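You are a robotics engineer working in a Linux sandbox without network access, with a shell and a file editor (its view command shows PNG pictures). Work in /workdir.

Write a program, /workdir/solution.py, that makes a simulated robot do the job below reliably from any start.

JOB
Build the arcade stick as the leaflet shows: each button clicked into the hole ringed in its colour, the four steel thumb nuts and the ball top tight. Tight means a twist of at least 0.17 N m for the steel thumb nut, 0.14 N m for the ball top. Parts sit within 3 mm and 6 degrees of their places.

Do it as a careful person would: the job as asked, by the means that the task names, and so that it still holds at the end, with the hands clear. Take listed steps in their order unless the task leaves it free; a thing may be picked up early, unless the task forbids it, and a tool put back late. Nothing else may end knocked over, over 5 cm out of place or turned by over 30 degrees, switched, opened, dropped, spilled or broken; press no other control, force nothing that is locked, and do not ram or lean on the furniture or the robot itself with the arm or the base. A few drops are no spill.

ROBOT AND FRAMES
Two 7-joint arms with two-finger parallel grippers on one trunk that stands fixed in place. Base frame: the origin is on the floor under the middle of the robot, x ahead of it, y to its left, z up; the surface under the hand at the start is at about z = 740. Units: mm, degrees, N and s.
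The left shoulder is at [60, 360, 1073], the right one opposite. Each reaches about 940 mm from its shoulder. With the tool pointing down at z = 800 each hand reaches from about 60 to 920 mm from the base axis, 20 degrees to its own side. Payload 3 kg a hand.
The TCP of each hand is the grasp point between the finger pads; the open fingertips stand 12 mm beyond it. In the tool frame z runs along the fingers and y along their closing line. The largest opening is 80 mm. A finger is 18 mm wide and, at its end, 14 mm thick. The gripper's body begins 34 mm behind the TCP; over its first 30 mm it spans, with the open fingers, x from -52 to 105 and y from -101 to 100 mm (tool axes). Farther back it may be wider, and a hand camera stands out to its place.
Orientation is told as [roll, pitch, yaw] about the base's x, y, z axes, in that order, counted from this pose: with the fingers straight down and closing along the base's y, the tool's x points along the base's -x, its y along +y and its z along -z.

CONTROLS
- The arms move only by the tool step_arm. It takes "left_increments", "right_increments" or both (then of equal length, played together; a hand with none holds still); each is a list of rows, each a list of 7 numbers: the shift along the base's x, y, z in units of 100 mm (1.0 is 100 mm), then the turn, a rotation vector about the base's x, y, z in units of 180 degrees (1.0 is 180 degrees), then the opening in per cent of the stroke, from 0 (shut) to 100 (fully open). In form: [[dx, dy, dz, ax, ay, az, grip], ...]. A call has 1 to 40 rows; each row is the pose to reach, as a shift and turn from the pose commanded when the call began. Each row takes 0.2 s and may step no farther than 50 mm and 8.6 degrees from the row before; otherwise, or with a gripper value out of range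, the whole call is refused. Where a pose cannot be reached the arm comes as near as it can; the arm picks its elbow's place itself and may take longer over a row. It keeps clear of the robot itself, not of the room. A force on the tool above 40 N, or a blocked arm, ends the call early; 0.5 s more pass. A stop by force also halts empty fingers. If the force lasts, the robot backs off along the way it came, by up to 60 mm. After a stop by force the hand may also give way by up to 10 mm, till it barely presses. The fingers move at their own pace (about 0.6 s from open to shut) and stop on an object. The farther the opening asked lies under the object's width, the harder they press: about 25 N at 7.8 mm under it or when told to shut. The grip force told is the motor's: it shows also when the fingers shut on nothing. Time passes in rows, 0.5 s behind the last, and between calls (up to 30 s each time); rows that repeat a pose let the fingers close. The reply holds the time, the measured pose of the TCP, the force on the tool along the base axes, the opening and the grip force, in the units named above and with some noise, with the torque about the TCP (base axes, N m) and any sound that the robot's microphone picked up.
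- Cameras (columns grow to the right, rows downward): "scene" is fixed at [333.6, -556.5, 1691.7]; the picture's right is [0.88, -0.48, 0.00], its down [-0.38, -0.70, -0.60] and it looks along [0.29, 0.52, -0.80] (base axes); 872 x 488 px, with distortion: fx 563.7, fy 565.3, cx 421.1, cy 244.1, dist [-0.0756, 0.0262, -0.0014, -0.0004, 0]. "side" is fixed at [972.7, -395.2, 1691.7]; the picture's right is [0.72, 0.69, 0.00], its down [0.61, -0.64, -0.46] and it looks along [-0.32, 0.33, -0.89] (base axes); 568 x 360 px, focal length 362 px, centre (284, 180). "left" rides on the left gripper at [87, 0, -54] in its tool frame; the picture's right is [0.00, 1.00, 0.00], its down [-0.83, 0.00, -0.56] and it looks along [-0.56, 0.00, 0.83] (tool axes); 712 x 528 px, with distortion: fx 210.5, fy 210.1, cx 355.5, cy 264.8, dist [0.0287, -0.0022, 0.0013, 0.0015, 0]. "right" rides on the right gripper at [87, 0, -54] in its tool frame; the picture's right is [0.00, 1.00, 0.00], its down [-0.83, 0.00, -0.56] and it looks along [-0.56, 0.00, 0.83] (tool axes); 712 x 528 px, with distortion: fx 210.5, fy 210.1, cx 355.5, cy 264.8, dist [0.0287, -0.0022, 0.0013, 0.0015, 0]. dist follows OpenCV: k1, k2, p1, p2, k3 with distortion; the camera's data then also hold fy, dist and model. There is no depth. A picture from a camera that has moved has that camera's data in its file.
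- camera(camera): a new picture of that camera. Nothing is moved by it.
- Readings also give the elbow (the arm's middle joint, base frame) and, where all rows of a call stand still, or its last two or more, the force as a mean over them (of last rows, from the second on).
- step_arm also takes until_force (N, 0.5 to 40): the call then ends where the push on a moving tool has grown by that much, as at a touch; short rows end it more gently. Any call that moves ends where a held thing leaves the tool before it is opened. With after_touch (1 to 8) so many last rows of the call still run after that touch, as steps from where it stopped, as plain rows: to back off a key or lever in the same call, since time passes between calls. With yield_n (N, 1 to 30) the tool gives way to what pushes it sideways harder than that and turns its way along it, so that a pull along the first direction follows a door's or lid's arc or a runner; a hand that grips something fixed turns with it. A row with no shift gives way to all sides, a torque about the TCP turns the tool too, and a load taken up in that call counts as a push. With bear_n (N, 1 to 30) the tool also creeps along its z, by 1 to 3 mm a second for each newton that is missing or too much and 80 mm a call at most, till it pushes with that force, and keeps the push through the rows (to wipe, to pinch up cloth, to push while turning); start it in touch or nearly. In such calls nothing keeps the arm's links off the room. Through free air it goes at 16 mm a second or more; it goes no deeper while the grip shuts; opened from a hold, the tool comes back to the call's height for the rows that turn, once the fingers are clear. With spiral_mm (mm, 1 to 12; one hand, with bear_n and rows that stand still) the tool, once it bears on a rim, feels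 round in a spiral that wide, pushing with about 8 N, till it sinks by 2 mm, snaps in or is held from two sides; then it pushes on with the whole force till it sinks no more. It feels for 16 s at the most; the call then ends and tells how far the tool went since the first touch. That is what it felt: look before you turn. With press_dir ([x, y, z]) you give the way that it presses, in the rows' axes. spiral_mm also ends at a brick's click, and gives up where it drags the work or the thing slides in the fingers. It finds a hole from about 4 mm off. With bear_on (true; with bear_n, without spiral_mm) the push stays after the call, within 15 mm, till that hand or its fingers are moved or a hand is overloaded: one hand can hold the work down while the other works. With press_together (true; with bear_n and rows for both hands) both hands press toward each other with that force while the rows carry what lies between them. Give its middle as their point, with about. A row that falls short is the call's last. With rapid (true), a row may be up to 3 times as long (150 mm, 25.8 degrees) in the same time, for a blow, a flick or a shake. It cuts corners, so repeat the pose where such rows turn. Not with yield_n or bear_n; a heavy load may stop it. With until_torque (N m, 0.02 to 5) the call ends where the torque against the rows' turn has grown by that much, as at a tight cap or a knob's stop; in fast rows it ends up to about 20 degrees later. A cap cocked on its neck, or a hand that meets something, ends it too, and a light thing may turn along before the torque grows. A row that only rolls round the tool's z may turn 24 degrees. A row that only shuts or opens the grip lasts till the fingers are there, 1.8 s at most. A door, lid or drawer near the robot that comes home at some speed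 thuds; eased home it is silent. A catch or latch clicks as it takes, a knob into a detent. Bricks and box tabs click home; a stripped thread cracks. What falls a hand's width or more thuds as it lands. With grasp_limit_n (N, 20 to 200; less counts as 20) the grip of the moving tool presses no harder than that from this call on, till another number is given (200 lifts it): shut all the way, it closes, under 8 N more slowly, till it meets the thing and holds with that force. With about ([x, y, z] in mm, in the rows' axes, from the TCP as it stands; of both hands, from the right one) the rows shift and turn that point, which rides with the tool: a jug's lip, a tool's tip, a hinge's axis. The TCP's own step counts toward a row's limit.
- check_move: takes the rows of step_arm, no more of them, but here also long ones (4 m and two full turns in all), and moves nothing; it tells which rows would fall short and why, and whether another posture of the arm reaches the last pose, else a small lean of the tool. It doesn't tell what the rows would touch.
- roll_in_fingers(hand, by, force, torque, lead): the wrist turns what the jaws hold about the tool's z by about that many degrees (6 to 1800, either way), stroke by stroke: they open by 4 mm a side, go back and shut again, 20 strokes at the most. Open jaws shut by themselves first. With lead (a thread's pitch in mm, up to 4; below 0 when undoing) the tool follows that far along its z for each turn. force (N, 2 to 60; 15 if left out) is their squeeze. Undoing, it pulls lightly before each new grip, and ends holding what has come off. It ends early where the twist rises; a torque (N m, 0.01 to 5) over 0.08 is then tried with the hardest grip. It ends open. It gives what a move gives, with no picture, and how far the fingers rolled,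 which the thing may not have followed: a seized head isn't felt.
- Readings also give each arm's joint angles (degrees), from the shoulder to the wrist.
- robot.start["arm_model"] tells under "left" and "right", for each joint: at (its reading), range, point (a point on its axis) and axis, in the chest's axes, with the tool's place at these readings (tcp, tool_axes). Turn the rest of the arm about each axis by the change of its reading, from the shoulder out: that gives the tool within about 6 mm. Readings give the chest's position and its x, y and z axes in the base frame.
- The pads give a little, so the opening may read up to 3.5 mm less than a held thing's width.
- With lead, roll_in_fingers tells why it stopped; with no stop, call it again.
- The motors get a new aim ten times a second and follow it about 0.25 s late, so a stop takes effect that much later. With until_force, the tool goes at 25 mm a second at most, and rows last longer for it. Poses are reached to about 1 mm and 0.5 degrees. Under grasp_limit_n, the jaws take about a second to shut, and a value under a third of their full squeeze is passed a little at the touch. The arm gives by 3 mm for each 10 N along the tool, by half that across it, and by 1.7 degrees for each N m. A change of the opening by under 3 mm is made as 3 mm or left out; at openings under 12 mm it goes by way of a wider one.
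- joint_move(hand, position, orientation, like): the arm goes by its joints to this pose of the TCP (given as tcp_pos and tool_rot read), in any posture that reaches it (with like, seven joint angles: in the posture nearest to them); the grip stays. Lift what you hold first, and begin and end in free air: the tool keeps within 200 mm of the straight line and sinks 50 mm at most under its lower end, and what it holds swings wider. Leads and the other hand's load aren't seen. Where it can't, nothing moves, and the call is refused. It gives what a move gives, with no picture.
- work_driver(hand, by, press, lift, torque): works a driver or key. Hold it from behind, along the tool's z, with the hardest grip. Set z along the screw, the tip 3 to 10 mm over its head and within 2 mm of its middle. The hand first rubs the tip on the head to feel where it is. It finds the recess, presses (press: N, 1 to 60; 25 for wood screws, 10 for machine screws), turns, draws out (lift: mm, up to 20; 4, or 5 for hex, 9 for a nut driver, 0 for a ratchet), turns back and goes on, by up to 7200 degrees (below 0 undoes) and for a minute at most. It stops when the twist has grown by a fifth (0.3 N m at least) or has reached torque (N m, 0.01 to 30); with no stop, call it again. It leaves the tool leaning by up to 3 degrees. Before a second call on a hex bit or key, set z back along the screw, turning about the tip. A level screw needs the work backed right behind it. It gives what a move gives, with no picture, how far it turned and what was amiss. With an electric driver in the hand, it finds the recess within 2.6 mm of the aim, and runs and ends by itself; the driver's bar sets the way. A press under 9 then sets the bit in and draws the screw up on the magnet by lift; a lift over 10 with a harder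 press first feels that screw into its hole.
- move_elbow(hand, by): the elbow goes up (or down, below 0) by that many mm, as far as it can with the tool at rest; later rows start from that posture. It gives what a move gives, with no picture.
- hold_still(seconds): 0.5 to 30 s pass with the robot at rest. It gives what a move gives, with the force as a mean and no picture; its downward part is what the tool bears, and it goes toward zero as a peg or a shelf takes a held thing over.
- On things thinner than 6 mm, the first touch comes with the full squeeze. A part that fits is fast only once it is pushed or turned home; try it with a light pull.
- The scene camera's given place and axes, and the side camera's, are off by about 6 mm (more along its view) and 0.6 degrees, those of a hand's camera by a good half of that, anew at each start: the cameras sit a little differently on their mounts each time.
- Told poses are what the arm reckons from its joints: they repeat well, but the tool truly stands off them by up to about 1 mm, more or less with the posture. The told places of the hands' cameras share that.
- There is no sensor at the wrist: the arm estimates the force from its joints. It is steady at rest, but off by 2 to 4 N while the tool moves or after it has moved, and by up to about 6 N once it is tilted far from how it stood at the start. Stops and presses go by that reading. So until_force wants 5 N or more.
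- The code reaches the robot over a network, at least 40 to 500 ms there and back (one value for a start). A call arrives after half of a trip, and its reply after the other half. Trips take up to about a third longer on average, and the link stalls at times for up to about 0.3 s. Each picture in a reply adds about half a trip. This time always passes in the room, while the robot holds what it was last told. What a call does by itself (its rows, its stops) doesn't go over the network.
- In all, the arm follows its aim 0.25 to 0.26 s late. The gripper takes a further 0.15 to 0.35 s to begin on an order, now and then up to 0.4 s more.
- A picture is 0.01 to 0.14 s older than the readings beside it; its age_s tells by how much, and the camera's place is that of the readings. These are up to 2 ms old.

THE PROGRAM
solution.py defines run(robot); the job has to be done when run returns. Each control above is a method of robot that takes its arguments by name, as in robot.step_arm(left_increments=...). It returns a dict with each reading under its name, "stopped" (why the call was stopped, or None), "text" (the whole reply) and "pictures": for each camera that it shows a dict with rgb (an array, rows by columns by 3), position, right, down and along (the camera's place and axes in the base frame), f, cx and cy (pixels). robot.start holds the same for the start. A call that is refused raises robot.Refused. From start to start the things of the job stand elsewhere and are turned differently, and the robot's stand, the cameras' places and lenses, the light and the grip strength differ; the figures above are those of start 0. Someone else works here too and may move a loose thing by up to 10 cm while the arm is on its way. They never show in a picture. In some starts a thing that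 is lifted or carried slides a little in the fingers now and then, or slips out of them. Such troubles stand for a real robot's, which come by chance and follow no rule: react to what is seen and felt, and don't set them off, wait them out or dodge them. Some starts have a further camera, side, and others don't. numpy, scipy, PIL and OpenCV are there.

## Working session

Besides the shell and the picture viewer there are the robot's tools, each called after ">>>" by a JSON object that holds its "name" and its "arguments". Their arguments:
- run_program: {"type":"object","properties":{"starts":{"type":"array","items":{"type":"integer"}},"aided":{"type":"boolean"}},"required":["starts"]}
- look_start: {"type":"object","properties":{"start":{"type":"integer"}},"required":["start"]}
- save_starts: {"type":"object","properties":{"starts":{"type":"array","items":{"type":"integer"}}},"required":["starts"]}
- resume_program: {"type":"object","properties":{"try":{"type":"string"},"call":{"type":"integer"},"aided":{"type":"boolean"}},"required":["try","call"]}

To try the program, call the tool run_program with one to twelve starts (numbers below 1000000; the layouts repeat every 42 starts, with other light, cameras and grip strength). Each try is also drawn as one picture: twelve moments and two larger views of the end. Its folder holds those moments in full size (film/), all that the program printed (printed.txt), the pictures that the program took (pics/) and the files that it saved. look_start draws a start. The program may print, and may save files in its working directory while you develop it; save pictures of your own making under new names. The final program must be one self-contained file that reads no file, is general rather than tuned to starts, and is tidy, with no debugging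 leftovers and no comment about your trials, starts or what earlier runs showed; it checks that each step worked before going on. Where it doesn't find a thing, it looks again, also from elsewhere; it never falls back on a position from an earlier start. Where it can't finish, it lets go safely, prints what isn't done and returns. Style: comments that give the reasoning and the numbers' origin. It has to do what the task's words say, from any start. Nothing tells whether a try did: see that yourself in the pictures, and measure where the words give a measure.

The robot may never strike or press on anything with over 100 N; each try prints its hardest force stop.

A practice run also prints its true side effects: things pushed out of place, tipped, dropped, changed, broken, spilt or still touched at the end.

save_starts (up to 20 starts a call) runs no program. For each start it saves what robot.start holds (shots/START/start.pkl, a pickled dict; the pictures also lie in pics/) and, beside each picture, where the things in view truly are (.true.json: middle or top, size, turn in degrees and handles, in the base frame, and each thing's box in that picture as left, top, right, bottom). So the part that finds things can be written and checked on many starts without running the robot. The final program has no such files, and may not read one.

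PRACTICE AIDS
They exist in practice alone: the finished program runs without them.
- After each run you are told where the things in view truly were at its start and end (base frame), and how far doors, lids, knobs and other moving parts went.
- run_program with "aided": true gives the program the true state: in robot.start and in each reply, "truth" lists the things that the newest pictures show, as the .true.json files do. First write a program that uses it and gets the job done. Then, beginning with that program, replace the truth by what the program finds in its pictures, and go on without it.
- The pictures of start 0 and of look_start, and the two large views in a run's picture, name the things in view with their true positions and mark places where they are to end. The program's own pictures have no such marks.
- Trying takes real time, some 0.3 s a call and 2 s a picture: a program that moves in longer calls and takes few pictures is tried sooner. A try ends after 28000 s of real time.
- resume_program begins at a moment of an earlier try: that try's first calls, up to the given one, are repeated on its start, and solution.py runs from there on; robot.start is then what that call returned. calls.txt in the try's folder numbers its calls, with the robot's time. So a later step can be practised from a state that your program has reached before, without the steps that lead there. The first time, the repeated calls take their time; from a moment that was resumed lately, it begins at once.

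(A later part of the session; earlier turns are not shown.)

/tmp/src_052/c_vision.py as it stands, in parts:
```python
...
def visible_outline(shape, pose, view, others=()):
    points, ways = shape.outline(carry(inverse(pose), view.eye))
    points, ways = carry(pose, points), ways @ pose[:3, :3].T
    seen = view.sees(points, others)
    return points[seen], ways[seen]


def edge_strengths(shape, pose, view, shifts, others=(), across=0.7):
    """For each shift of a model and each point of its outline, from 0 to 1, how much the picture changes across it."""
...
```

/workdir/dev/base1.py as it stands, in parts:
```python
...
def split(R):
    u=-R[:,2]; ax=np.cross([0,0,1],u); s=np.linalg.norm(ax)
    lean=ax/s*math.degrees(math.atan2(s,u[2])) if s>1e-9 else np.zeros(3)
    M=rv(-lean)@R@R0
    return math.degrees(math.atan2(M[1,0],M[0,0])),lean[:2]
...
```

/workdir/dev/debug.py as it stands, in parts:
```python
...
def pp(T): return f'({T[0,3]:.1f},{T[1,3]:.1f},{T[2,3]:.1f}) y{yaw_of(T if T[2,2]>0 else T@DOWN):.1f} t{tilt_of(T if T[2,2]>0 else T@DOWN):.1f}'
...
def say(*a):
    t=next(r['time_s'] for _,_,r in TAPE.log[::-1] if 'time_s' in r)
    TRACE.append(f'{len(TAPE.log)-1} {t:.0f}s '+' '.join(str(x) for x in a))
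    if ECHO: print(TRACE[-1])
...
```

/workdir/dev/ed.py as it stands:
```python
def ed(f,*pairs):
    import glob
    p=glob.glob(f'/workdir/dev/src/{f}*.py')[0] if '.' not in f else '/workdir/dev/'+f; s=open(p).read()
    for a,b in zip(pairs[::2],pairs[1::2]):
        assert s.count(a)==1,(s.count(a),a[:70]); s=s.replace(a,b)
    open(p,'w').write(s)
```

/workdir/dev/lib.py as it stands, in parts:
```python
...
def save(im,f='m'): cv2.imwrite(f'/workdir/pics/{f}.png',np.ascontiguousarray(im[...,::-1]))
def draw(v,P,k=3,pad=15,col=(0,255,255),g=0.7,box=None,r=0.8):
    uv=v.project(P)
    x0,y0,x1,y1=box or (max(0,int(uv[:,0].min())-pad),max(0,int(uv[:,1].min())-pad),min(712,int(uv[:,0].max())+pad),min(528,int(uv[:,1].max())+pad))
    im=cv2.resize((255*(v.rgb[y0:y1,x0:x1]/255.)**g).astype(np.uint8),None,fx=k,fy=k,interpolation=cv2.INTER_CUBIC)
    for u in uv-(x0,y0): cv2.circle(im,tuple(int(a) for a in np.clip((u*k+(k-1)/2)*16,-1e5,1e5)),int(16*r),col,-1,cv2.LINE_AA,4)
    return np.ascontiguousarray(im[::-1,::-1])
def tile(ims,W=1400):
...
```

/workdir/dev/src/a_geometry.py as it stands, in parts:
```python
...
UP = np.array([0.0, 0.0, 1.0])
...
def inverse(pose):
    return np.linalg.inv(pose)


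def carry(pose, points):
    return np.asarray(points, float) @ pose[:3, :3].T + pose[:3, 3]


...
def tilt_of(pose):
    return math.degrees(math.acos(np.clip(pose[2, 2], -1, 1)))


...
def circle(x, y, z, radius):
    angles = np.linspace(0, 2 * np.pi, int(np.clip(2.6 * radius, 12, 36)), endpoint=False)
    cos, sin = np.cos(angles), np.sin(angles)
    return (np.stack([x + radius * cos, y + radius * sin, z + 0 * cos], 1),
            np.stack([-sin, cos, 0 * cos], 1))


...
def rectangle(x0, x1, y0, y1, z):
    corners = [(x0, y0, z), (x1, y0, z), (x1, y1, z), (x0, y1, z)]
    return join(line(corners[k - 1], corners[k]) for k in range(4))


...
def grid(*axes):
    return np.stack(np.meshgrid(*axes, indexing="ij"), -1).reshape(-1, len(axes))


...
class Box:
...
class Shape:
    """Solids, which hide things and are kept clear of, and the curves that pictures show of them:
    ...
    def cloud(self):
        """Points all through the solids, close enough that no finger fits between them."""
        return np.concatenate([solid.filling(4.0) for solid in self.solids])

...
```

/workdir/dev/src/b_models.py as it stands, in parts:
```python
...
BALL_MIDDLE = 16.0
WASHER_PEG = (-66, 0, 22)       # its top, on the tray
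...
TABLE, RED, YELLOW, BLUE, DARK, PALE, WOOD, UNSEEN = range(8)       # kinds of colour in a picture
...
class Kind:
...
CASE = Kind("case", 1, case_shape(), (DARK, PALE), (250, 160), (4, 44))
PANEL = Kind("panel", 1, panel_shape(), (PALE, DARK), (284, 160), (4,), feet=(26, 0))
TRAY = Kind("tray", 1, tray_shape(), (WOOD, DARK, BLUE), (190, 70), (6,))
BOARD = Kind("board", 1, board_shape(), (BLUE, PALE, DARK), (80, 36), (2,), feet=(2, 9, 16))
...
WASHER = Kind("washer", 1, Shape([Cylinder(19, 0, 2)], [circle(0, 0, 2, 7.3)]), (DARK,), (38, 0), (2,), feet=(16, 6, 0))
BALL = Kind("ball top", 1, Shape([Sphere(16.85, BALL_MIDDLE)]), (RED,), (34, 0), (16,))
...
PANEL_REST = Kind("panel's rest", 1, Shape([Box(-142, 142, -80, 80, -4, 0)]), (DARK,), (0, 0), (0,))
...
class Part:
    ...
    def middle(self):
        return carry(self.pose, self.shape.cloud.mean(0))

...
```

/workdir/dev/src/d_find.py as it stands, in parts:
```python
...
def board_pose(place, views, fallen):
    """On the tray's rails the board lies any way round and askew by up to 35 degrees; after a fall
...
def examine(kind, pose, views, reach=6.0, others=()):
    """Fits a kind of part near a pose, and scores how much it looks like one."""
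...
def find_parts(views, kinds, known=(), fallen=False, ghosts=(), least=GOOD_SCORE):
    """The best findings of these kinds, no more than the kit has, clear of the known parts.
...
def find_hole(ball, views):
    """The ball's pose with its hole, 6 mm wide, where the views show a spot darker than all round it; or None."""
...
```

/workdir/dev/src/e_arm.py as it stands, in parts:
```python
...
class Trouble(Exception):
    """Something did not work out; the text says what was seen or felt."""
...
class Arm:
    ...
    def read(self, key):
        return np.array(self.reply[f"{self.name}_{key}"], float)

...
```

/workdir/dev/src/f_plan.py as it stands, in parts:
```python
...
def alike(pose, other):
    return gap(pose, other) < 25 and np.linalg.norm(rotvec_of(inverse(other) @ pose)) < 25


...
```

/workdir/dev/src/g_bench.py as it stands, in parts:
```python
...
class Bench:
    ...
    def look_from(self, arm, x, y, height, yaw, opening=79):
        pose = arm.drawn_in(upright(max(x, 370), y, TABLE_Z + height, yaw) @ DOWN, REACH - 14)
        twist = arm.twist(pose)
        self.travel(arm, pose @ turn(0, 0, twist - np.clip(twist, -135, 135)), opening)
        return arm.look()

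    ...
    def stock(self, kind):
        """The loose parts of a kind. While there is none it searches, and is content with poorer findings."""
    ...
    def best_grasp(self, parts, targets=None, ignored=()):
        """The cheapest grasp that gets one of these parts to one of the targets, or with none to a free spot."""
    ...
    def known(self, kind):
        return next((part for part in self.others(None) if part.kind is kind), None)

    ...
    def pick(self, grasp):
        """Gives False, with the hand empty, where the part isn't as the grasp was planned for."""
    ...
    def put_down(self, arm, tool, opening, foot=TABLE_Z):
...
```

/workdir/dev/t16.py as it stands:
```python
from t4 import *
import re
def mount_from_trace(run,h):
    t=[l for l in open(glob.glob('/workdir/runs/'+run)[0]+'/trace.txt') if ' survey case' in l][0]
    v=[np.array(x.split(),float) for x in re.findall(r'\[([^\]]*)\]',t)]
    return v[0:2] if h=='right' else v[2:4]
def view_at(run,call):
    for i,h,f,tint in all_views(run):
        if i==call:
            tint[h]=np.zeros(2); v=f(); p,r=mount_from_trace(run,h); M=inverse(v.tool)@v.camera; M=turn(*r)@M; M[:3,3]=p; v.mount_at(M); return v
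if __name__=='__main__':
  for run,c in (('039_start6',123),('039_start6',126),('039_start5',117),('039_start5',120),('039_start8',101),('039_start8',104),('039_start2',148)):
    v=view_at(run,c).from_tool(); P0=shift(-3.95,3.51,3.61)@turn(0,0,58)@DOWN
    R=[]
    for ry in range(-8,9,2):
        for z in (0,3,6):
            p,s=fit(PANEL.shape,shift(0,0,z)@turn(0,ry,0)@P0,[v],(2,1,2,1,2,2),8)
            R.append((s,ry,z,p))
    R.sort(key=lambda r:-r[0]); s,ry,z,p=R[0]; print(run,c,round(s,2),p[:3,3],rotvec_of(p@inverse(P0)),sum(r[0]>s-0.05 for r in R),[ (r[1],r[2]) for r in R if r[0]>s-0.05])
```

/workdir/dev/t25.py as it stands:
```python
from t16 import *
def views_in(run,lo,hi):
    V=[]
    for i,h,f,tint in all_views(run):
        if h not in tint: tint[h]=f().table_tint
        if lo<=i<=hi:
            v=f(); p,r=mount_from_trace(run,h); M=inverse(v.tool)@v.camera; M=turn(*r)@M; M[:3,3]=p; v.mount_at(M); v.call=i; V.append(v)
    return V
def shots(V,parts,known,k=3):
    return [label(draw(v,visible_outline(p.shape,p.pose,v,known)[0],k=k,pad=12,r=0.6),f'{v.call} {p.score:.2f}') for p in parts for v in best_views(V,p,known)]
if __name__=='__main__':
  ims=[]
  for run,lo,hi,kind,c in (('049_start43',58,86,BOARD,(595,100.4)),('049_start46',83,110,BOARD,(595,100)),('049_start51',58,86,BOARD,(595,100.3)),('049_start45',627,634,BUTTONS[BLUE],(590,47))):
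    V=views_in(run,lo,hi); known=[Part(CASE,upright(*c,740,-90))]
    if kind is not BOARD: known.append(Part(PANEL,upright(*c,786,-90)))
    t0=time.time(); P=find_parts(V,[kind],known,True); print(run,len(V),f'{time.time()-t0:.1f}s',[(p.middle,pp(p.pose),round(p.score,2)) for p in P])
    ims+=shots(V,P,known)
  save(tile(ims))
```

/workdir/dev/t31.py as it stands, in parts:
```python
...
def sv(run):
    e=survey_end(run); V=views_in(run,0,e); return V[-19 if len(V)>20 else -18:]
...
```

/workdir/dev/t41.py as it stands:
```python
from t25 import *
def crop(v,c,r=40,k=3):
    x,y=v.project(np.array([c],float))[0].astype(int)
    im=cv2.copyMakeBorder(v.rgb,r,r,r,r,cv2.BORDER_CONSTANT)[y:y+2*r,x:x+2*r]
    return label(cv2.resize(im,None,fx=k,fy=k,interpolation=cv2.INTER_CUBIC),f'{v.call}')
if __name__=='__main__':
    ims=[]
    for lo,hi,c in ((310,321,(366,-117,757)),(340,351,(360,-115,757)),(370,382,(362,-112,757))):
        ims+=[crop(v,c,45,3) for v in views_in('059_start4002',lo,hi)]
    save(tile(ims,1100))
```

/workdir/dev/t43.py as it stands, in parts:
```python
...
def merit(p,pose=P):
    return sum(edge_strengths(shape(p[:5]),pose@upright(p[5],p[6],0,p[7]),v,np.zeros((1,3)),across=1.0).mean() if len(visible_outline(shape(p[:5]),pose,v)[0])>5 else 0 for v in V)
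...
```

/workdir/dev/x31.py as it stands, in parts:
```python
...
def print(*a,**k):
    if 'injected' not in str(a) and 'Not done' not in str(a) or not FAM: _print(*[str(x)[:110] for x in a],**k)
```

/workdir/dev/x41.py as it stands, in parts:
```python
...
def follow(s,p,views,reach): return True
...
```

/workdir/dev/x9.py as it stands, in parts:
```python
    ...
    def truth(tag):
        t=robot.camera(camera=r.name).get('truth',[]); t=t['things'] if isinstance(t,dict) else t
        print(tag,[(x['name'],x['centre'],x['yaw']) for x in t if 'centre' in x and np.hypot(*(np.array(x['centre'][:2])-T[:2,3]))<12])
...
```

```bash
cd /workdir/dev; cat x41.py; cat ev.py; cat mkset.py
```

```text
def TR(r):
    t=r.get('truth') or []; t=t['things'] if isinstance(t,dict) else t
    return ' '.join(f"{x['name'][:3]}{[round(c) for c in x['centre']]}t{x['tilt']}y{x['yaw']:.0f}" for x in t if 'centre' in x and any(w in x['name'] for w in ('board','washer','tray','rest')))
def rep(arm,tag):
    r=arm.robot.camera(camera=arm.name); print(tag,pp(arm.told()),arm.read('contact_force'),arm.read('moment'),arm.read('grip_width'),TR(r))
def follow(s,p,views,reach): return True
Bench.follow=follow
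_sv=Bench.survey
def survey(s):
    _sv(s); s.known(BOARD).pose=upright(744.3,-266,756.1,-88)
    GRIPS[BOARD]=[Grip((0,-12.5,15),6.3,18,(0,180))]
Bench.survey=survey
def exp(s,arm,*a):
  try:
    tray=s.known(TRAY); other=next(x for x in s.arms if x is not arm)
    tool=tray.pose@upright(66.5,0,19.5,180)@turn(0,-8,0)@DOWN
    s.route(other,raised(tray.pose@shift(60,0,0)@inverse(tray.pose)@tool,100),36)
    other.move(raised(tool,30),pace=20); other.touch(tool,pace=2); other.grip(0)
    first=arm.pose; peg=carry(tray.pose,WASHER_PEG); way=-tray.pose[:2,0]
    def wait(tag,n):
        for k in range(n): arm.order('hold_still',seconds=30)
        rep(arm,tag)
    arm.move(raised(first,-12),pace=1,rest=2); rep(arm,'down'); wait('down',3)
    arm.move(first,pace=1); arm.move(shift(*20*way,0)@first,pace=1.5,rest=2); rep(arm,'out'); wait('out',3)
    arm.move(raised(first,30),pace=2,rest=3); rep(arm,f'up'); wait('up',3)
  except Trouble as e: print(e); rep(arm,'end')
  raise Done('exp')
Bench.fit_held=exp
from t25 import *
import multiprocessing as mp
ALL={k.name:k for k in KINDS+[LEAFLET,PANEL_REST]}
def load(pat='*'): return [e for f in sorted(glob.glob(f'sets/*.pkl')) for e in pickle.load(open(f,'rb')) if re.search(pat,f"{e['run']}:{e['call']}:{e['kind']}:t{e['truth'].get('tilt','?')}")]
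def setup(e,which='seek'):
    c=e[which]; return ALL[e['kind']],views_in(e['run'],c[0],c[-1]),[Part(ALL[n],p) for n,p in e['known']]
def one(e):
    t0=time.time(); T=e['truth']; out=f"{e['run'][-4:]}:{e['call']} {e['kind'][:6]} true {T.get('c',np.zeros(0)).astype(int)} t{T.get('tilt')}"
    for which in ('seek','sweep'):
        if not e[which]: break
        K,V,known=setup(e,which); F=[]; ex=globals()['examine']
        import lib
        G=find_parts.__globals__; old=G['examine']; G['examine']=lambda *a,**k:(F.append(old(*a,**k)),F[-1])[1]
        P=find_parts(V,[K],known,True); G['examine']=old
        F=[p for p in sorted(F,key=lambda p:-p.score) if not any(coincide(p,o) for o in known)]
        d=lambda p:f'{p.middle.round().astype(int)} t{tilt_of(p.pose):.0f} {p.score:.2f}'
        out+=f' | {which} '+('OK ' if P else '-- ')+(d(F[0]) if F else '')
        if F:
            rival=next((p for p in F if np.linalg.norm(p.middle-F[0].middle)>15 or p.pose[:3,2]@F[0].pose[:3,2]<0.7),None)
            if rival and rival.score>0.6*F[0].score: out+=' rival '+d(rival)
        if P and (not T or np.linalg.norm(P[0].middle[:2]-T['c'][:2])<25): break
    return out+f' {time.time()-t0:.0f}s'
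if __name__=='__main__':
    with mp.Pool(2) as p:
        for r in p.imap(one,load(sys.argv[1])): print(r,flush=True)
from t31 import *
import re,os
ALL={k.name:k for k in KINDS}
def kind6(n): return next(k for k in KINDS if k.name[:6].strip()==n.strip())
def events(run):
    L=open(f'/workdir/runs/{run}/trace.txt').read().strip().split('\n'); log=pickle.load(open(f'/workdir/runs/{run}/log.pkl','rb'))
    cams=[i for i,(n,k,r) in enumerate(log) if n=='camera']
    V=sv(run); S=find_parts(V,[CASE,PANEL,TRAY,BOARD,LEVER]); get=lambda K:next((p for p in S if p.kind is K),None)
    case=get(CASE).pose; fix=[p for p in (get(TRAY),find_leaflet(Plan(V),get(CASE))) if p]
    seats=[(BOARD,(45,-5,14)),(LEVER,(*LEVER_HOLE,6)),(PANEL,(0,0,46))]+[(NUT,(*s,50)) for s in STUDS]; done=[]; n=0; out=[]
    for j,l in enumerate(L):
        w=l.split()
        if len(w)<3 or not w[0].isdigit(): continue
        c=int(w[0])
        if w[2]=='locate' and w[3][0]=='(':
            x=re.findall(r'-?[\d.]+',l.split('locate')[1]); case=upright(*map(float,x[:4]))
        if w[2]=='read_rings':
            seats+=[(next(k for k in BUTTONS.values() if k.name[:3]==r),(*h,27.4)) for r,h in zip(eval(l.split('read_rings')[1]),BIG_HOLES)]+[(SMALL_BUTTON,(*h,27.4)) for h in SMALL_HOLES]+[(SLEEVE,(*LEVER_HOLE,43.6)),(WASHER,(*LEVER_HOLE,50)),(BALL,(*LEVER_HOLE,79))]
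        if w[2:4]==['mount','ok']: done.append(seats[n]); n+=1
        if w[2]=='FAILED': n+=1
        if w[2]=='INJECT' or (w[2]=='mount' and 'slipped' in l):
            K=next(k for k in KINDS if k.name in l.split(w[2])[1])
            ts=next((m for m in L[j:] if 'take_stock' in m),None)
            if not ts: continue
            loose=[]
            for nm,x,y in re.findall(r'([a-z][a-z ]+) (\d+),(-?\d+) [\d.]+',ts.split('take_stock')[1]):
                k=kind6(nm); p=Part(k,upright(float(x),float(y),740+(16 if k is WASHER else 0)))
                loose.append(get(k) if k in (PANEL,BOARD,LEVER) and get(k) and gap(get(k).pose,p.pose)<5 else p)
            if K.name not in ts.split('MISSING')[1]: loose.remove([p for p in loose if p.kind is K][-1])
            known=[Part(CASE,case)]+[Part(k,case@upright(*p)) for k,p in done]+fix+loose
            mine=[i for i in cams if i>c]; e=int(ts.split()[0]); seek=[i for i in mine if i<=e][-3:]
            nx=next((m for m in L[j:] if 'search done' in m or 'recover done' in m),''); sweep=[i for i in mine if i>e][:10] if 'search done' in nx else []
            T={}
            for _,_,r in log[seek[0]:(sweep or seek)[-1]+1]:
                t=r.get('truth') or []; t=t['things'] if isinstance(t,dict) else t
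                for x in t:
                    if 'centre' in x and all(v in x['name'] for v in K.name.split()) and not any(p.kind is K and np.linalg.norm(p.middle[:2]-x['centre'][:2])<6 and abs(p.middle[2]-x['centre'][2])<12 for p in known): T=dict(c=np.array(x['centre'],float),tilt=x['tilt'],yaw=x['yaw'])
            out.append(dict(run=run,call=c,kind=K.name,seek=seek,sweep=sweep,known=[(p.kind.name,p.pose) for p in known],truth=T))
            print(run,c,K.name,seek,len(sweep),T,flush=True)
    return out
if __name__=='__main__':
    os.makedirs('sets',exist_ok=True)
    for run in sys.argv[1:]: pickle.dump(events(run),open(f'sets/{run}.pkl','wb'))
```

```bash
cd /workdir/dev; cat > /tmp/e1.py <<'EOF'
from ed import ed
ed('b',
'''PANEL_REST = Kind("panel's rest", 1, Shape([Box(-142, 142, -80, 80, -4, 0)]), (DARK,), (0, 0), (0,))''',
'''PANEL_REST = Kind("panel's rest", 1, rest_shape(), (DARK,), (0, 0), (0,))''',
'''def board_shape():''',
'''def rest_shape():
    """Two blocks and a flat bar between them, in the frame of the panel that lies on them."""
    return Shape([Box(side * 115, side * 129, -56, 56, -26, 0) for side in (-1, 1)] + [Box(-116, 116, -17, 17, -26, -20)])


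def board_shape():''')
ed('a',
'''        """The tilt from which it surely falls back on its foot: 3/4 of that at which it tips over."""
        foot = self.cloud[self.cloud[:, 2] < self.cloud[:, 2].min() + 0.1]
        return max(1.0, 0.75 * math.degrees(math.atan2(foot[:, :2].max(0).min(), self.cloud[:, 2].mean())))
''',
'''        """The tilt from which it surely falls back on its foot: somewhat under that at which it tips over."""
        foot = self.cloud[self.cloud[:, 2] < self.cloud[:, 2].min() + 0.1]
        tips = math.degrees(math.atan2(foot[:, :2].max(0).min(), self.cloud[:, 2].mean()))
        return max(0.75 * tips, tips - 10)
''')
ed('f','10 + tilts / 10)','10 + tilts / 5)')
ed('d','''    say('hole', round(merit.max(), 2), round(tilt_of(poses[merit.argmax()])), poses[merit.argmax(), :3, 2], carry(ball.pose, BALL_MIDDLE * UP))
''','',
'''As laid out only the tray carries things, and the
    board may cover the washer."""
    if TRAY in (part.kind, other.kind) or''','''As laid out only the tray and the panel's rest carry
    things, and the board may cover the washer."""
    if {TRAY, PANEL_REST} & {part.kind, other.kind} or''')
ed('g','''            self.fixtures.remove(rest)
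''','')
ed('h','''        if seat.kind is PANEL:
            self.fixtures''','''        if seat.kind is PANEL and not self.known(PANEL_REST):
            self.fixtures''',
'''            grasp = self.best_grasp([ball])
            if grasp and self.pick(grasp):
                self.put_down(grasp.arm, grasp.target @ grasp.hold, grasp.opening)
                ball, arm = self.loose[-1], grasp.arm
                views = [self.look_from(arm, *ball.middle[:2], 62, yaw * arm.side, 46) for yaw in (45, -45, -135, -225)]
                sighted &= self.follow(ball, views, 8)
                pose = find_hole(ball, views)
                if pose is not None:
                    ball.pose, sighted = pose, True
            else:
                sighted = False
        raise Trouble("it can't be stood on its flat")''',
'''            grasp = self.clearing_grasp([ball])
            sighted &= grasp.part is ball
            if self.pick(grasp):
                self.put_down(grasp.arm, grasp.target @ grasp.hold, grasp.opening)
            else:
                sighted = False
            ball, arm = self.stock(BALL)[0], grasp.arm
            if alike(ball.pose, grasp.target):
                views = [self.look_from(arm, *ball.middle[:2], 62, yaw * arm.side, 46) for yaw in (45, -45, -135, -225)]
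                sighted &= self.follow(ball, views, 20)     # off its flat it may roll on
                ball = self.stock(BALL)[0]
                pose = find_hole(ball, views)
                if pose is not None:
                    ball.pose, sighted = pose, True
        raise Trouble("it can't be stood on its flat")''')
EOF
PYTHONPATH=. python3 /tmp/e1.py; grep -n "stand_ball" -A32 src/h_job.py | head -50
```

```text
209:    def stand_ball(self):
210-        """A ball that has rolled may have its hole anywhere. It is turned between picking and putting down till it
211-        stands on its flat. While no hole is seen that is somewhere underneath, and any quarter turn brings it out."""
212-        sighted = False
213-        for _ in range(8):
214-            ball = self.stock(BALL)[0]
215-            if sighted and tilt_of(ball.pose) < 1:
216-                return
217-            ball.pose = ball.pose if sighted else rolled(ball, 0, 90)
218-            grasp = self.clearing_grasp([ball])
219-            sighted &= grasp.part is ball
220-            if self.pick(grasp):
221-                self.put_down(grasp.arm, grasp.target @ grasp.hold, grasp.opening)
222-            else:
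223-                sighted = False
224-            ball, arm = self.stock(BALL)[0], grasp.arm
225-            if alike(ball.pose, grasp.target):
226-                views = [self.look_from(arm, *ball.middle[:2], 62, yaw * arm.side, 46) for yaw in (45, -45, -135, -225)]
227-                sighted &= self.follow(ball, views, 20)     # off its flat it may roll on
228-                ball = self.stock(BALL)[0]
229-                pose = find_hole(ball, views)
230-                if pose is not None:
231-                    ball.pose, sighted = pose, True
232-        raise Trouble("it can't be stood on its flat")
233-
234-    def recover(self):
235-        """Empties the hand, and finds again what has fallen or was moved."""
236-        arm, place = self.at_work, self.at_work.told()[:2, 3]
237-        self.unload(arm)
238-        self.seek(arm, *place)
239-
240-    def insist(self, seat):
241-        """Mounts a part; after a trouble it tidies up and tries again."""
--
247:                        self.stand_ball()
248-                return self.mount(seat)
249-            except Impasse:
250-                raise
251-            except Trouble as trouble:
252-                print(f"{seat.kind.name}: {trouble}")
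253-        raise Trouble(f"the {seat.kind.name} could not be set in")
254-
255-    def build(self):
256-        self.survey()
257-        self.insist(Seat(BOARD, (45, -5, 14), 6, yaws=(0,)))
258-        self.insist(Seat(LEVER, (*LEVER_HOLE, LEVER_Z), 10, yaws=(0, 90, 180, 270)))
259-        self.insist(Seat(PANEL, (0, 0, RIM_Z), STUD_TOP - RIM_Z, yaws=(0,)))
260-        self.read_rings()
261-        for stud in STUDS:
262-            self.insist(Seat(NUT, (*stud, PANEL_Z), STUD_TOP - PANEL_Z, 6.1, twist=0.18))
```

```bash
cd /workdir/dev; cat > /tmp/e2.py <<'EOF'
from ed import ed
s=open('src/h_job.py').read(); a=s.index('            grasp = self.clearing_grasp([ball])'); b=s.index('''        raise Trouble("it can't be stood''')
ed('h',s[a:b],'''            grasp = self.best_grasp([ball])
            if grasp is None:
                break
            if not self.pick(grasp):
                sighted = False
                continue
            self.put_down(grasp.arm, grasp.target @ grasp.hold, grasp.opening)
            ball, arm = self.loose[-1], grasp.arm
            views = [self.look_from(arm, *ball.middle[:2], 62, yaw * arm.side, 46) for yaw in (45, -45, -135, -225)]
            sighted &= self.follow(ball, views, 20)     # off its flat it may roll on
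            ball = self.stock(BALL)[0]
            pose = find_hole(ball, views)
            if pose is not None:
                ball.pose, sighted = pose, True
''')
EOF
PYTHONPATH=. python3 /tmp/e2.py; cat >> traces.py <<'EOF'
_fh=find_hole
def find_hole(b,v):
    r=_fh(b,v); say('hole',None if r is None else (round(tilt_of(r)),r[:3,2]),carry(b.pose,BALL_MIDDLE*UP)); return r
EOF
ls ../runs | tail -32; grep -n -m6 "follow\|best_grasp\|fit_held" ../runs/056_start5*/trace.txt | cut -c1-170
```

```text
053_start57
053_start58
054_start53
055_start53
056_start53
056_start56
056_start57
056_start58
057_start2001
057_start2002
057_start2003
057_start2004
057_start2013
057_start2016
057_start2025
057_start2034
058_start1001
058_start1002
058_start1003
058_start1010
059_start4001
059_start4002
059_start5005
059_start5011
060_start5011
061_start5011
062_start5011
063_start5011
064_start5011
065_start5011
066_start5005
067_start5005
../runs/056_start53/trace.txt:3:45 72s best_grasp board mounting=True left cost 2.0 w43.2 at (730.0,0.8,770.8) y-0.2 t1.1 to (575.5,-44.5,768.6) y0.0 t0.1
../runs/056_start53/trace.txt:4:48 96s follow (744.9,0.6,755.4) y-89.8 t1.1 0.97 True
../runs/056_start53/trace.txt:5:50 98s follow (745.4,0.6,754.7) y-90.0 t0.4 0.93 True
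../runs/056_start53/trace.txt:7:55 106s fit_held [-15.31  -0.    14.95] [-0.14 -0.06 90.41] 0.75 w43.3 f24.6
../runs/056_start53/trace.txt:17:70 127s best_grasp lever mounting=True left cost 0.8 w8.8 at (763.1,154.2,801.5) y-23.1 t0.0 to (590.8,76.2,808.0) y-29.9 t0.0
../runs/056_start53/trace.txt:18:73 132s follow (763.1,154.3,739.5) y96.9 t0.0 0.59 False
../runs/056_start56/trace.txt:3:45 67s best_grasp board mounting=True left cost 1.9 w43.2 at (725.5,3.4,770.8) y5.2 t1.2 to (575.4,-44.6,768.6) y-0.1 t0.2
../runs/056_start56/trace.txt:4:48 91s follow (740.4,3.8,755.2) y-84.8 t1.2 0.91 True
../runs/056_start56/trace.txt:5:50 94s follow (740.7,4.0,754.2) y-84.6 t0.7 0.93 True
../runs/056_start56/trace.txt:7:55 100s fit_held [-13.85   0.    14.49] [ 0.24  0.04 89.82] 0.91 w43.2 f32.5
../runs/056_start56/trace.txt:17:69 119s best_grasp lever mounting=True left cost 0.8 w8.8 at (744.3,134.5,801.2) y-47.9 t0.0 to (591.2,76.1,807.7) y-44.9 t0.0
../runs/056_start56/trace.txt:18:72 124s follow (745.0,134.0,738.9) y-2.7 t0.0 0.76 True
../runs/056_start57/trace.txt:3:45 69s best_grasp board mounting=True left cost 4.8 w43.2 at (707.5,-12.6,761.5) y4.7 t6.0 to (577.4,-44.6,770.3) y0.1 t15.2
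../runs/056_start57/trace.txt:4:48 93s follow (725.6,-11.6,750.4) y-85.0 t21.0 0.88 True
../runs/056_start57/trace.txt:5:50 96s follow (725.6,-11.6,750.3) y-85.1 t21.0 0.88 True
../runs/056_start57/trace.txt:11:65 120s best_grasp board mounting=True left cost 10.2 w43.2 at (690.0,1.3,758.2) y5.5 t6.3 to (578.0,-44.6,770.7) y0.1 t20.2
../runs/056_start57/trace.txt:12:68 137s follow (706.0,2.6,744.1) y-84.7 t13.7 0.93 True
../runs/056_start57/trace.txt:13:70 140s follow (706.1,2.6,743.9) y-84.7 t13.7 0.95 True
../runs/056_start58/trace.txt:3:45 71s best_grasp board mounting=True left cost 4.3 w43.2 at (740.5,-15.4,760.8) y-76.2 t19.1 to (575.2,-94.8,768.8) y0.0 t0.1
../runs/056_start58/trace.txt:4:48 93s follow (744.7,-33.9,751.0) y-166.1 t19.1 1.00 True
../runs/056_start58/trace.txt:5:50 96s follow (744.7,-34.0,750.8) y-166.1 t19.1 0.99 True
../runs/056_start58/trace.txt:7:55 103s fit_held [-15.58  -0.    14.68] [ 0.05  0.05 90.3 ] 0.70 w43.1 f36.6
../runs/056_start58/trace.txt:17:68 124s best_grasp lever mounting=True left cost 0.8 w8.8 at (748.6,86.6,801.4) y-43.1 t0.1 to (590.7,26.0,807.7) y-44.9 t0.0
../runs/056_start58/trace.txt:18:71 129s follow (750.0,86.0,739.2) y2.1 t0.1 0.74 True
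```

```bash
cd /workdir/dev; cat > t44.py <<'EOF'
from t25 import *
from t41 import crop
S=[]
for run,c in (('056_start53',(745,0.6,755)),('056_start56',(740.7,4,754)),('056_start57',(725.6,-11.6,750)),('056_start58',(744.7,-34,751))):
    V=views_in(run,46,50); pose=board_pose(c,V,False); p=examine(BOARD,pose,V,4); p=examine(BOARD,p.pose,V,2); print(pp(p.pose),p.score); S.append((V,p.pose))
def shape(p):
    return Shape([Box(-40,40,-18,18,0,1.7),Box(p[0],p[1],p[2],p[3],1.7,p[4]),Box(p[5],p[6],p[7],p[8],1.7,p[9])],[rectangle(p[0],p[1],p[2],p[3],p[4]),rectangle(p[5],p[6],p[7],p[8],p[9])],drawn=[])
def merit(p):
    sh=shape(p); sh.drawn=sh.solids[1:]
    return sum(edge_strengths(sh,P,v,np.zeros((1,3)),across=0.8).mean() for V,P in S for v in V)
rng=np.random.default_rng(0); m=np.array([10,22,2,17,11.7,-22,22,-16,-9,10.7]); s=np.ones(10)*1.
for it in range(14):
    T=m+s*rng.normal(size=(150,10)); f=np.array([merit(t) for t in T]); B=T[np.argsort(-f)[:18]]; m,s=B.mean(0),B.std(0)*1.1
print(m.round(1),f.max())
sh=shape(m); sh.drawn=sh.solids
save(tile([draw(v,visible_outline(sh,P,v)[0],k=3 if i else 4,pad=8,r=1) for V,P in S for i,v in enumerate(V)],1500))
EOF
python3 t44.py
```

```text
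(745.3,0.6,754.7) yaw -90.0 tilt 0.5 0.9367792347450716
(740.7,4.0,754.2) yaw -84.6 tilt 0.7 0.925565059043512
(724.8,-11.7,752.3) yaw -85.3 tilt 8.2 0.6511611541168192
(744.7,-34.0,750.8) yaw -166.1 tilt 20.7 0.9969909729187563
[ 10.1  21.7   1.6  17.2  12.  -21.9  22.2 -15.7  -9.1  10. ] 4.767381
```

View /workdir/pics/m.png

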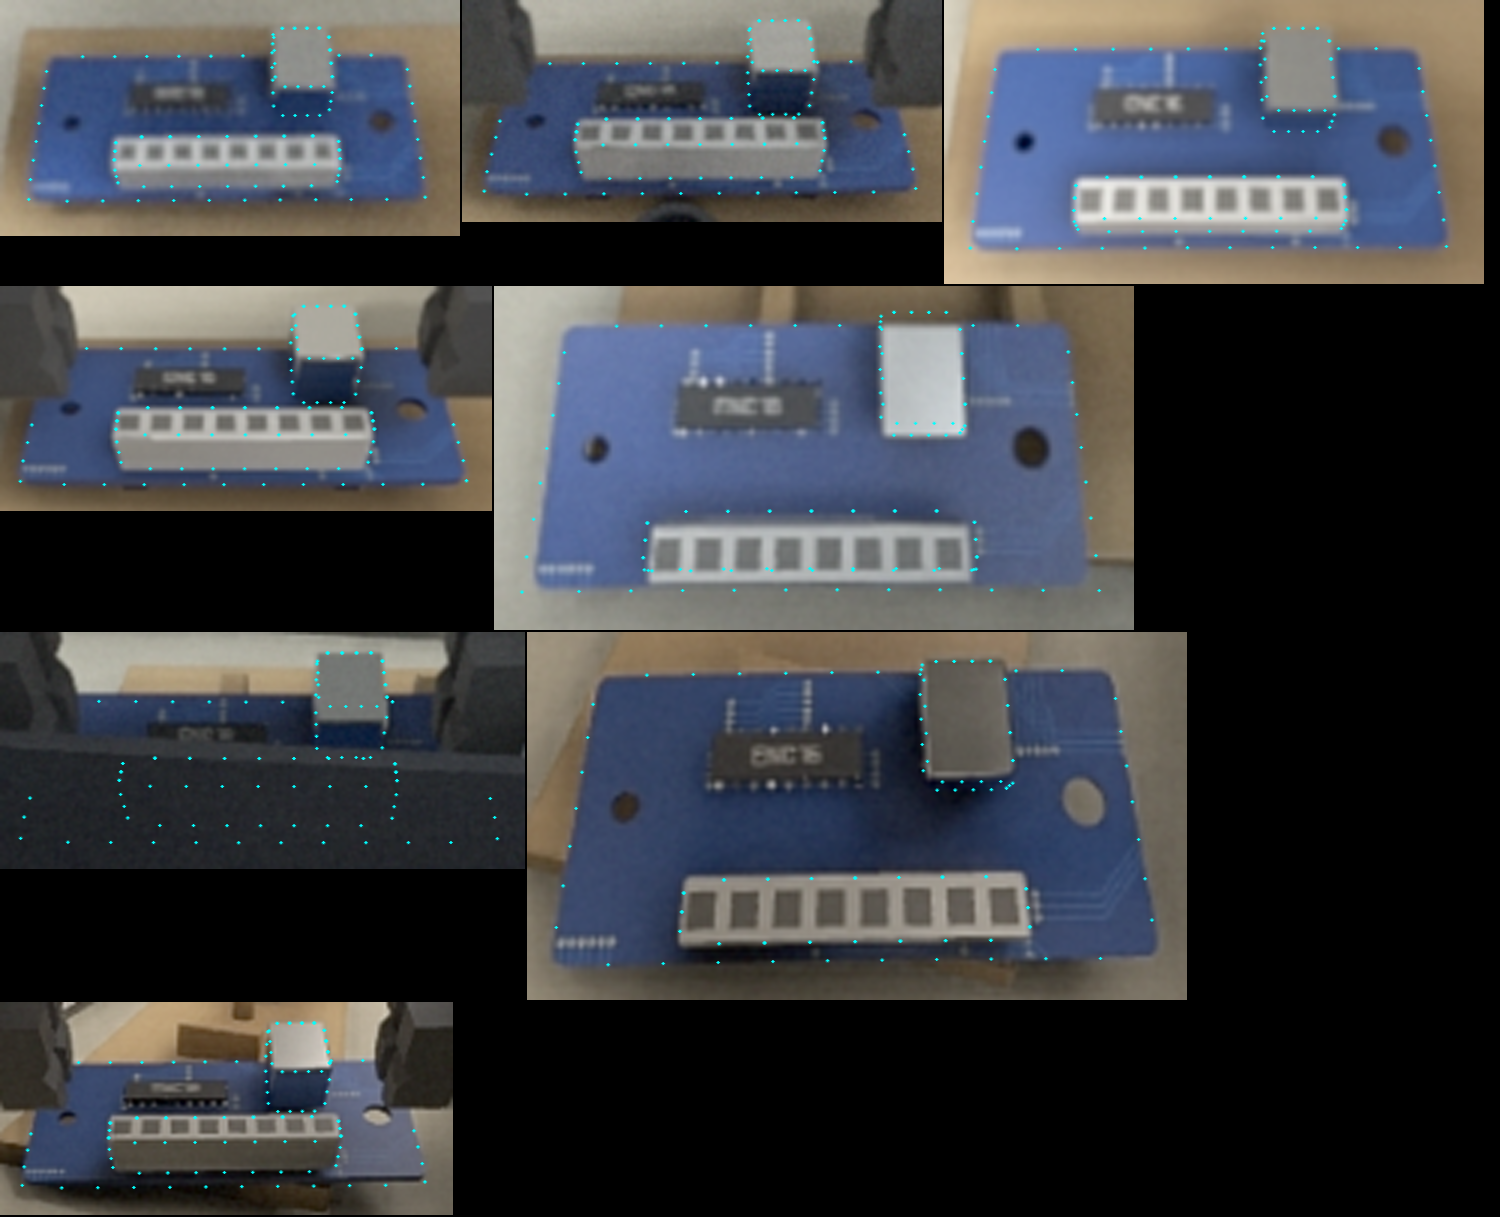

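```bash
cd /workdir/dev; cat t33.py | head -30; cat t31.py | head -20; (time python3 ev.py ':board:') > /tmp/ev_board_old.txt 2>&1; cat /tmp/ev_board_old.txt
```

```text
from t31 import *
for run in RUNS:
    V=sv(run); t0=time.time(); P=find_parts(V,KINDS); T=truth(int(run.split('start')[1]))
    miss=[k.name for k in KINDS if k.count>sum(p.kind is k for p in P)]
    bad=[(p.kind.name,p.middle.round()) for p in P if p.kind not in (TRAY,CASE) and min(np.linalg.norm(p.middle[:2]-t['centre'][:2]) for t in T)>8]
    print(run,f'{time.time()-t0:.0f}s',miss,bad,min((round(p.score,2),p.kind.name) for p in P))
from t25 import *
RUNS=[f'049_start{s}' for s in (43,44,45,46,47,50,51)]+[f'053_start{s}' for s in (53,56,57,58)]
def survey_end(run): return int([l for l in open(f'/workdir/runs/{run}/trace.txt') if 'take_stock' in l][0].split()[0])
def sv(run):
    e=survey_end(run); V=views_in(run,0,e); return V[-19 if len(V)>20 else -18:]
def whites(run): return [t['centre'] for t in truth(int(run.split('start')[1])) if t['name'].startswith('white arcade')]
if __name__=='__main__':
  ims=[]; K=BUTTONS[PALE]
  for run in RUNS:
    V=sv(run); plan=Plan(V); G=list(guesses(K,plan,[]))
    for c in whites(run):
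        p=examine(K,upright(*c[:2],740),V,3); W=best_views(V,p)
        e=[fit(K.shape,p.pose,[v],(0.7,0.7,0.7,0.3,0.3,0.3),2)[1] for v in W]; cm=[colour_match(p,v,[]) for v in W]
        print(run,c[:2],'guess',round(min([gap(g,p.pose) for g in G],default=99)),round(p.score,2),np.array(e),np.array(cm))
        if p.score<0.5 or min([gap(g,p.pose) for g in G],default=99)>5:
            for v in W[:2]:
                pts=visible_outline(K.shape,p.pose,v)[0]; ims.append(label(draw(v,pts,k=3,pad=8,r=0.5,g=1),run[-2:]))
                w=copy.copy(v); w.rgb=PAL[v.colours]; ims.append(draw(w,pts,k=3,pad=8,r=0.5,g=1))
  ims and save(tile(ims))
2001:58 board true [ 695 -107  751] t18 | seek OK [ 695 -108  748] t19 0.89 rival [388 -37 729] t167 0.67 15s
2002:57 board true [600 103 759] t26 | seek OK [599 100 758] t26 0.90 19s
2003:79 board true [ 560 -129  746] t174 | seek OK [ 561 -126  750] t174 0.94 rival [ 563 -129  755] t4 0.69 20s
2004:58 board true [476  20 746] t0 | seek OK [477  23 743] t1 0.91 rival [474  22 739] t179 0.88 17s
2016:56 board true [654  66 763] t19 | seek OK [653  68 757] t162 0.88 rival [657  67 760] t19 0.88 18s
2025:57 board true [448  73 746] t0 | seek OK [446  71 740] t179 0.97 rival [450  72 743] t0 0.93 18s
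1003:56 board true [747  67 758] t20 | seek OK [745  68 754] t21 0.97 rival [749  66 751] t159 0.94 17s

real	1m10.312s
user	2m1.300s
sys	0m0.669s
```

```bash
cd /workdir/dev; cat > /tmp/e3.py <<'EOF'
from ed import ed
ed('b','''    solids = [Box(-40, 40, -18, 18, 0, 1.7), Box(10, 22, 2, 17, 1.7, 11.7), Box(-22, 22, -16, -9, 1.7, 10.7)]
    return Shape(solids, [circle(-33, 0, 1.7, 1.9), circle(33, 0, 1.7, 2.9)], drawn=solids[:1])
''','''    sockets = [(10, 21.8, 1.7, 17.2, 12), (-22, 22, -15.8, -9, 10)]
    solids = [Box(-40, 40, -18, 18, 0, 1.7)] + [Box(*plan, 1.7, top) for *plan, top in sockets]
    marks = [circle(-33, 0, 1.7, 1.9), circle(33, 0, 1.7, 2.9)] + [rectangle(*socket) for socket in sockets]
    return Shape(solids, marks, drawn=solids[:1])
''')
ed('d','''[-12.5], [10.7]), grid([13, 19], [5, 13], [11.7])])''','''[-12.5], [10]), grid([13, 19], [5, 13], [12])])''')
EOF
PYTHONPATH=. python3 /tmp/e3.py; python3 ev.py ':board:'
```

```text
2001:58 board true [ 695 -107  751] t18 | seek OK [ 695 -108  748] t17 0.93 12s
2002:57 board true [600 103 759] t26 | seek OK [599 100 758] t26 0.87 16s
2003:79 board true [ 560 -129  746] t174 | seek OK [ 560 -131  750] t174 0.92 14s
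2004:58 board true [476  20 746] t0 | seek OK [477  23 743] t0 0.92 rival [474  22 740] t179 0.82 14s
2016:56 board true [654  66 763] t19 | seek OK [656  67 760] t18 0.91 rival [655  63 760] t169 0.59 13s
2025:57 board true [448  73 746] t0 | seek OK [446  71 740] t179 0.94 rival [450  72 743] t0 0.93 14s
1003:56 board true [747  67 758] t20 | seek OK [745  67 754] t19 0.94 rival [749  66 751] t159 0.91 13s
```

```bash
cd /workdir/dev; sed -i 's/if not any(coincide(p,o) for o in known)\]/if not any(coincide(p,o) for o in known) and not is_sunk(p,known)]/' ev.py; python3 ev.py '20(04|25).*:board:'; time python3 ev.py '^(?!.*:board:)' 2>&1 | cut -c1-190
```

```text
2004:58 board true [476  20 746] t0 | seek OK [477  23 743] t0 0.92 12s
2025:57 board true [448  73 746] t0 | seek OK [450  72 743] t0 0.93 14s
Still running in the background as job /tmp/bash_jobs.1000/0be50b9cbfa8 (pid 13138).
```

```bash
cat /tmp/bash_jobs.1000/0be50b9cbfa8/stdout | tail -70
```

```text
2004:58 board true [476  20 746] t0 | seek OK [477  23 743] t0 0.92 12s
2025:57 board true [448  73 746] t0 | seek OK [450  72 743] t0 0.93 14s
2001:128 lever true [722 168 780] t0 | seek OK [722 168 760] t0 0.64 77s
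2002:110 lever true [564 115 793] t18 | seek OK [569 110 773] t17 0.43 rival [575 338 812] t130 0.37 45s
2003:453 lever true [772 139 780] t0 | seek OK [773 140 760] t0 0.59 75s
2004:107 lever true [710  72 784] t8 | seek OK [711  68 764] t8 0.74 54s
2004:131 lever true [624  71 792] t52 | seek OK [642  72 780] t52 0.51 rival [655  71 775] t119 0.34 62s
2013:140 lever true [844  80 780] t0 | seek OK [844  80 760] t0 0.63 78s
2013:247 lever true [843  81 780] t0 | seek OK [843  80 760] t0 0.61 83s
2013:415 lever true [551  95 780] t0 | seek OK [647 377 782] t130 0.62 rival [552  94 760] t1 0.59 74s
2016:120 lever true [681  49 786] t0 | seek OK [682  49 767] t0 0.73 56s
2025:138 lever true [735 209 780] t0 | seek OK [736 208 760] t1 0.65 81s
2034:259 washer true [684   6 747] t0 | seek OK [684   5 746] t7 0.44 5s
2034:334 lever true [634 137 765] t115 | seek OK [653 134 775] t115 0.49 rival [665 132 781] t61 0.38 72s
1001:132 thumb  true [ 587 -220  746] t0 | seek OK [ 587 -220  747] t0 0.75 rival [ 587 -221  753] t93 0.50 16s
1001:221 thumb  true [483  47 746] t0 | seek OK [483  47 748] t0 0.81 rival [483  47 751] t155 0.51 27s
1001:331 thumb  true [ 605 -110  746] t0 | seek OK [ 605 -109  747] t0 0.77 rival [ 605 -108  749] t65 0.50 18s
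1001:467 thumb  true [ 585 -103  746] t0 | seek OK [ 585 -103  748] t0 0.73 rival [ 584 -103  754] t89 0.44 23s
1001:580 blue b true [691 -16 756] t84 | seek OK [693 -16 757] t84 0.72 rival [694 -16 759] t164 0.47 8s
1001:645 yellow true [611 -63 755] t0 | seek OK [611 -63 758] t0 0.71 rival [614 -62 753] t174 0.46 10s
1001:695 white  true [495  -4 755] t180 | seek -- [623  16 800] t150 0.37 rival [496  -3 754] t180 0.37 | sweep OK [496  -3 754] t180 0.66 68s
1001:1025 yellow true [] tNone | seek OK [495 -45 757] t89 0.58 rival [498 -44 755] t119 0.48 21s
1001:1171 sleeve true [454 -33 746] t90 | seek OK [454 -32 747] t91 0.97 rival [455 -32 747] t89 0.92 13s
1001:1268 washer true [480 -68 741] t0 | seek OK [480 -68 742] t1 0.83 5s
1001:1581 ball t true [] tNone | seek OK [ 816 -301  756] t0 0.99 2s
1002:138 thumb  true [ 558 -182  746] t0 | seek OK [ 559 -183  748] t0 0.74 rival [790 -23 750] t150 0.49 22s
1002:212 thumb  true [545  31 746] t0 | seek OK [545  31 747] t0 0.89 21s
1002:284 thumb  true [ 572 -171  746] t0 | seek OK [ 573 -171  747] t0 0.71 rival [ 572 -170  751] t149 0.48 24s
1002:356 thumb  true [534  44 746] t0 | seek OK [534  44 747] t0 0.78 rival [534  42 749] t71 0.57 23s
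1002:443 red bu true [ 407 -221  755] t0 | seek OK [ 408 -221  757] t0 0.75 9s
1002:491 blue b true [706  18 805] t0 | seek OK [706  18 808] t0 0.74 14s
1002:564 white  true [535 -50 755] t0 | seek OK [535 -49 758] t2 0.64 rival [536 -53 754] t96 0.40 30s
1002:611 blue b true [747 -56 756] t84 | seek OK [748 -58 757] t89 0.56 rival [743 -57 756] t79 0.51 16s
1002:739 white  true [650  -5 808] t62 | seek OK [653  -4 810] t58 0.45 rival [647  -7 806] t139 0.32 31s
1002:806 yellow true [584 -37 805] t0 | seek OK [584 -37 808] t0 0.72 9s
1002:905 sleeve true [ 639 -268  757] t0 | seek OK [ 639 -268  758] t0 0.70 12s
1002:952 washer true [ 803 -106  757] t0 | seek OK [ 803 -107  757] t1 0.66 5s
1002:1000 ball t true [] tNone | seek OK [ 810 -245  757] t0 1.00 2s
1003:172 thumb  true [ 497 -130  746] t0 | seek OK [ 497 -130  747] t0 0.79 rival [ 496 -130  749] t70 0.50 24s
1003:338 thumb  true [497 -69 746] t0 | seek OK [497 -69 747] t0 0.81 rival [499 -69 748] t69 0.58 22s
1003:442 thumb  true [364  38 746] t0 | seek OK [364  38 747] t0 0.79 20s
1003:531 thumb  true [497 -70 746] t0 | seek OK [497 -70 747] t0 0.76 21s
1003:755 white  true [ 575 -174  755] t0 | seek OK [ 575 -174  757] t0 0.72 22s
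1003:858 white  true [ 497 -184  756] t84 | seek OK [ 496 -185  757] t87 0.45 rival [ 497 -183  753] t165 0.40 29s
1003:975 yellow true [] tNone | seek OK [575 -38 801] t41 0.66 rival [572 -40 794] t152 0.46 15s
1003:1304 black  true [] tNone | seek OK [ 701 -143  758] t0 0.62 rival [ 701 -142  752] t177 0.39 31s
1003:1376 sleeve true [ 601 -132  757] t0 | seek OK [ 601 -131  758] t0 0.79 13s
1003:1426 washer true [697  81 747] t180 | seek OK [697  82 747] t0 0.69 6s
1003:1490 ball t true [] tNone | seek OK [ 534 -213  757] t0 0.99 2s
1003:1534 ball t true [] tNone | seek OK [ 513 -144  757] t0 0.94 3s
1010:133 thumb  true [393 -55 746] t0 | seek OK [393 -55 747] t0 0.72 rival [392 -57 748] t77 0.50 20s
1010:217 thumb  true [ 632 -111  746] t0 | seek OK [ 632 -111  747] t0 0.73 rival [ 633 -112  752] t66 0.46 22s
1010:328 thumb  true [560 -85 746] t0 | seek -- [560 -85 747] t5 0.30 rival [561 -84 746] t55 0.27 | sweep OK [560 -85 747] t0 0.83 62s
1010:441 thumb  true [620  -6 796] t0 | seek OK [620  -6 798] t1 0.61 rival [ 793 -256  751] t90 0.38 28s
1010:556 blue b true [ 428 -195  756] t84 | seek OK [ 427 -196  757] t86 0.63 rival [ 431 -191  755] t107 0.41 20s
1010:697 white  true [ 606 -121  756] t84 | seek OK [ 609 -120  755] t82 0.54 rival [ 606 -122  754] t144 0.40 32s
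1010:894 yellow true [] tNone | seek OK [ 481 -114  754] t180 0.55 22s
1010:1090 black  true [] tNone | seek OK [ 751 -315  757] t1 0.62 19s
1010:1114 black  true [] tNone | seek OK [ 786 -317  753] t82 0.64 rival [ 786 -317  753] t156 0.42 13s
1010:1170 black  true [] tNone | seek OK [593 152 803] t83 0.47 rival [593 152 804] t140 0.35 22s
1010:1760 sleeve true [ 764 -176  757] t0 | seek OK [ 764 -175  757] t0 0.72 13s
1010:1846 washer true [729 -10 757] t0 | seek OK [729 -10 756] t0 0.65 6s
```

```bash
cd /workdir/dev; ls ../runs | awk -F'start' '{l=$2%42; if (l==4||l==7||l==13||l==18||l==20||l==41) printf "%s(%d) ",$0,l}'; cat > t45.py <<'EOF'
from t31 import *
for run in sys.argv[1:]:
    try: V=sv(run)
    except Exception as e: print(run,'no',repr(e)[:50]); continue
    P=find_parts(V,[CASE,TRAY,BOARD,WASHER]); get=lambda K:next((p for p in P if p.kind is K),None)
    b,t,w=get(BOARD),get(TRAY),get(WASHER)
    T=[x for x in truth(int(run.split('start')[1])) if 'board' in x['name']]
    print(run,int(run.split('start')[1])%42,'board',pp(b.pose),round(b.score,2),'peg top in board',carry(inverse(b.pose)@t.pose,WASHER_PEG),'washer',w and pp(w.pose))
EOF
```

```text
019_start4(4) 025_start13(13) 025_start4(4) 025_start41(41) 025_start7(7) 033_start41(41) 033_start7(7) 034_start13(13) 034_start18(18) 034_start20(20) 034_start4(4) 034_start41(41) 034_start7(7) 035_start7(7) 036_start7(7) 037_start7(7) 038_start7(7) 049_start46(4) 057_start2034(18) 059_start5005(7) 059_start5011(13) 060_start5011(13) 061_start5011(13) 062_start5011(13) 063_start5011(13) 064_start5011(13) 065_start5011(13) 066_start5005(7) 067_start5005(7) 
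```

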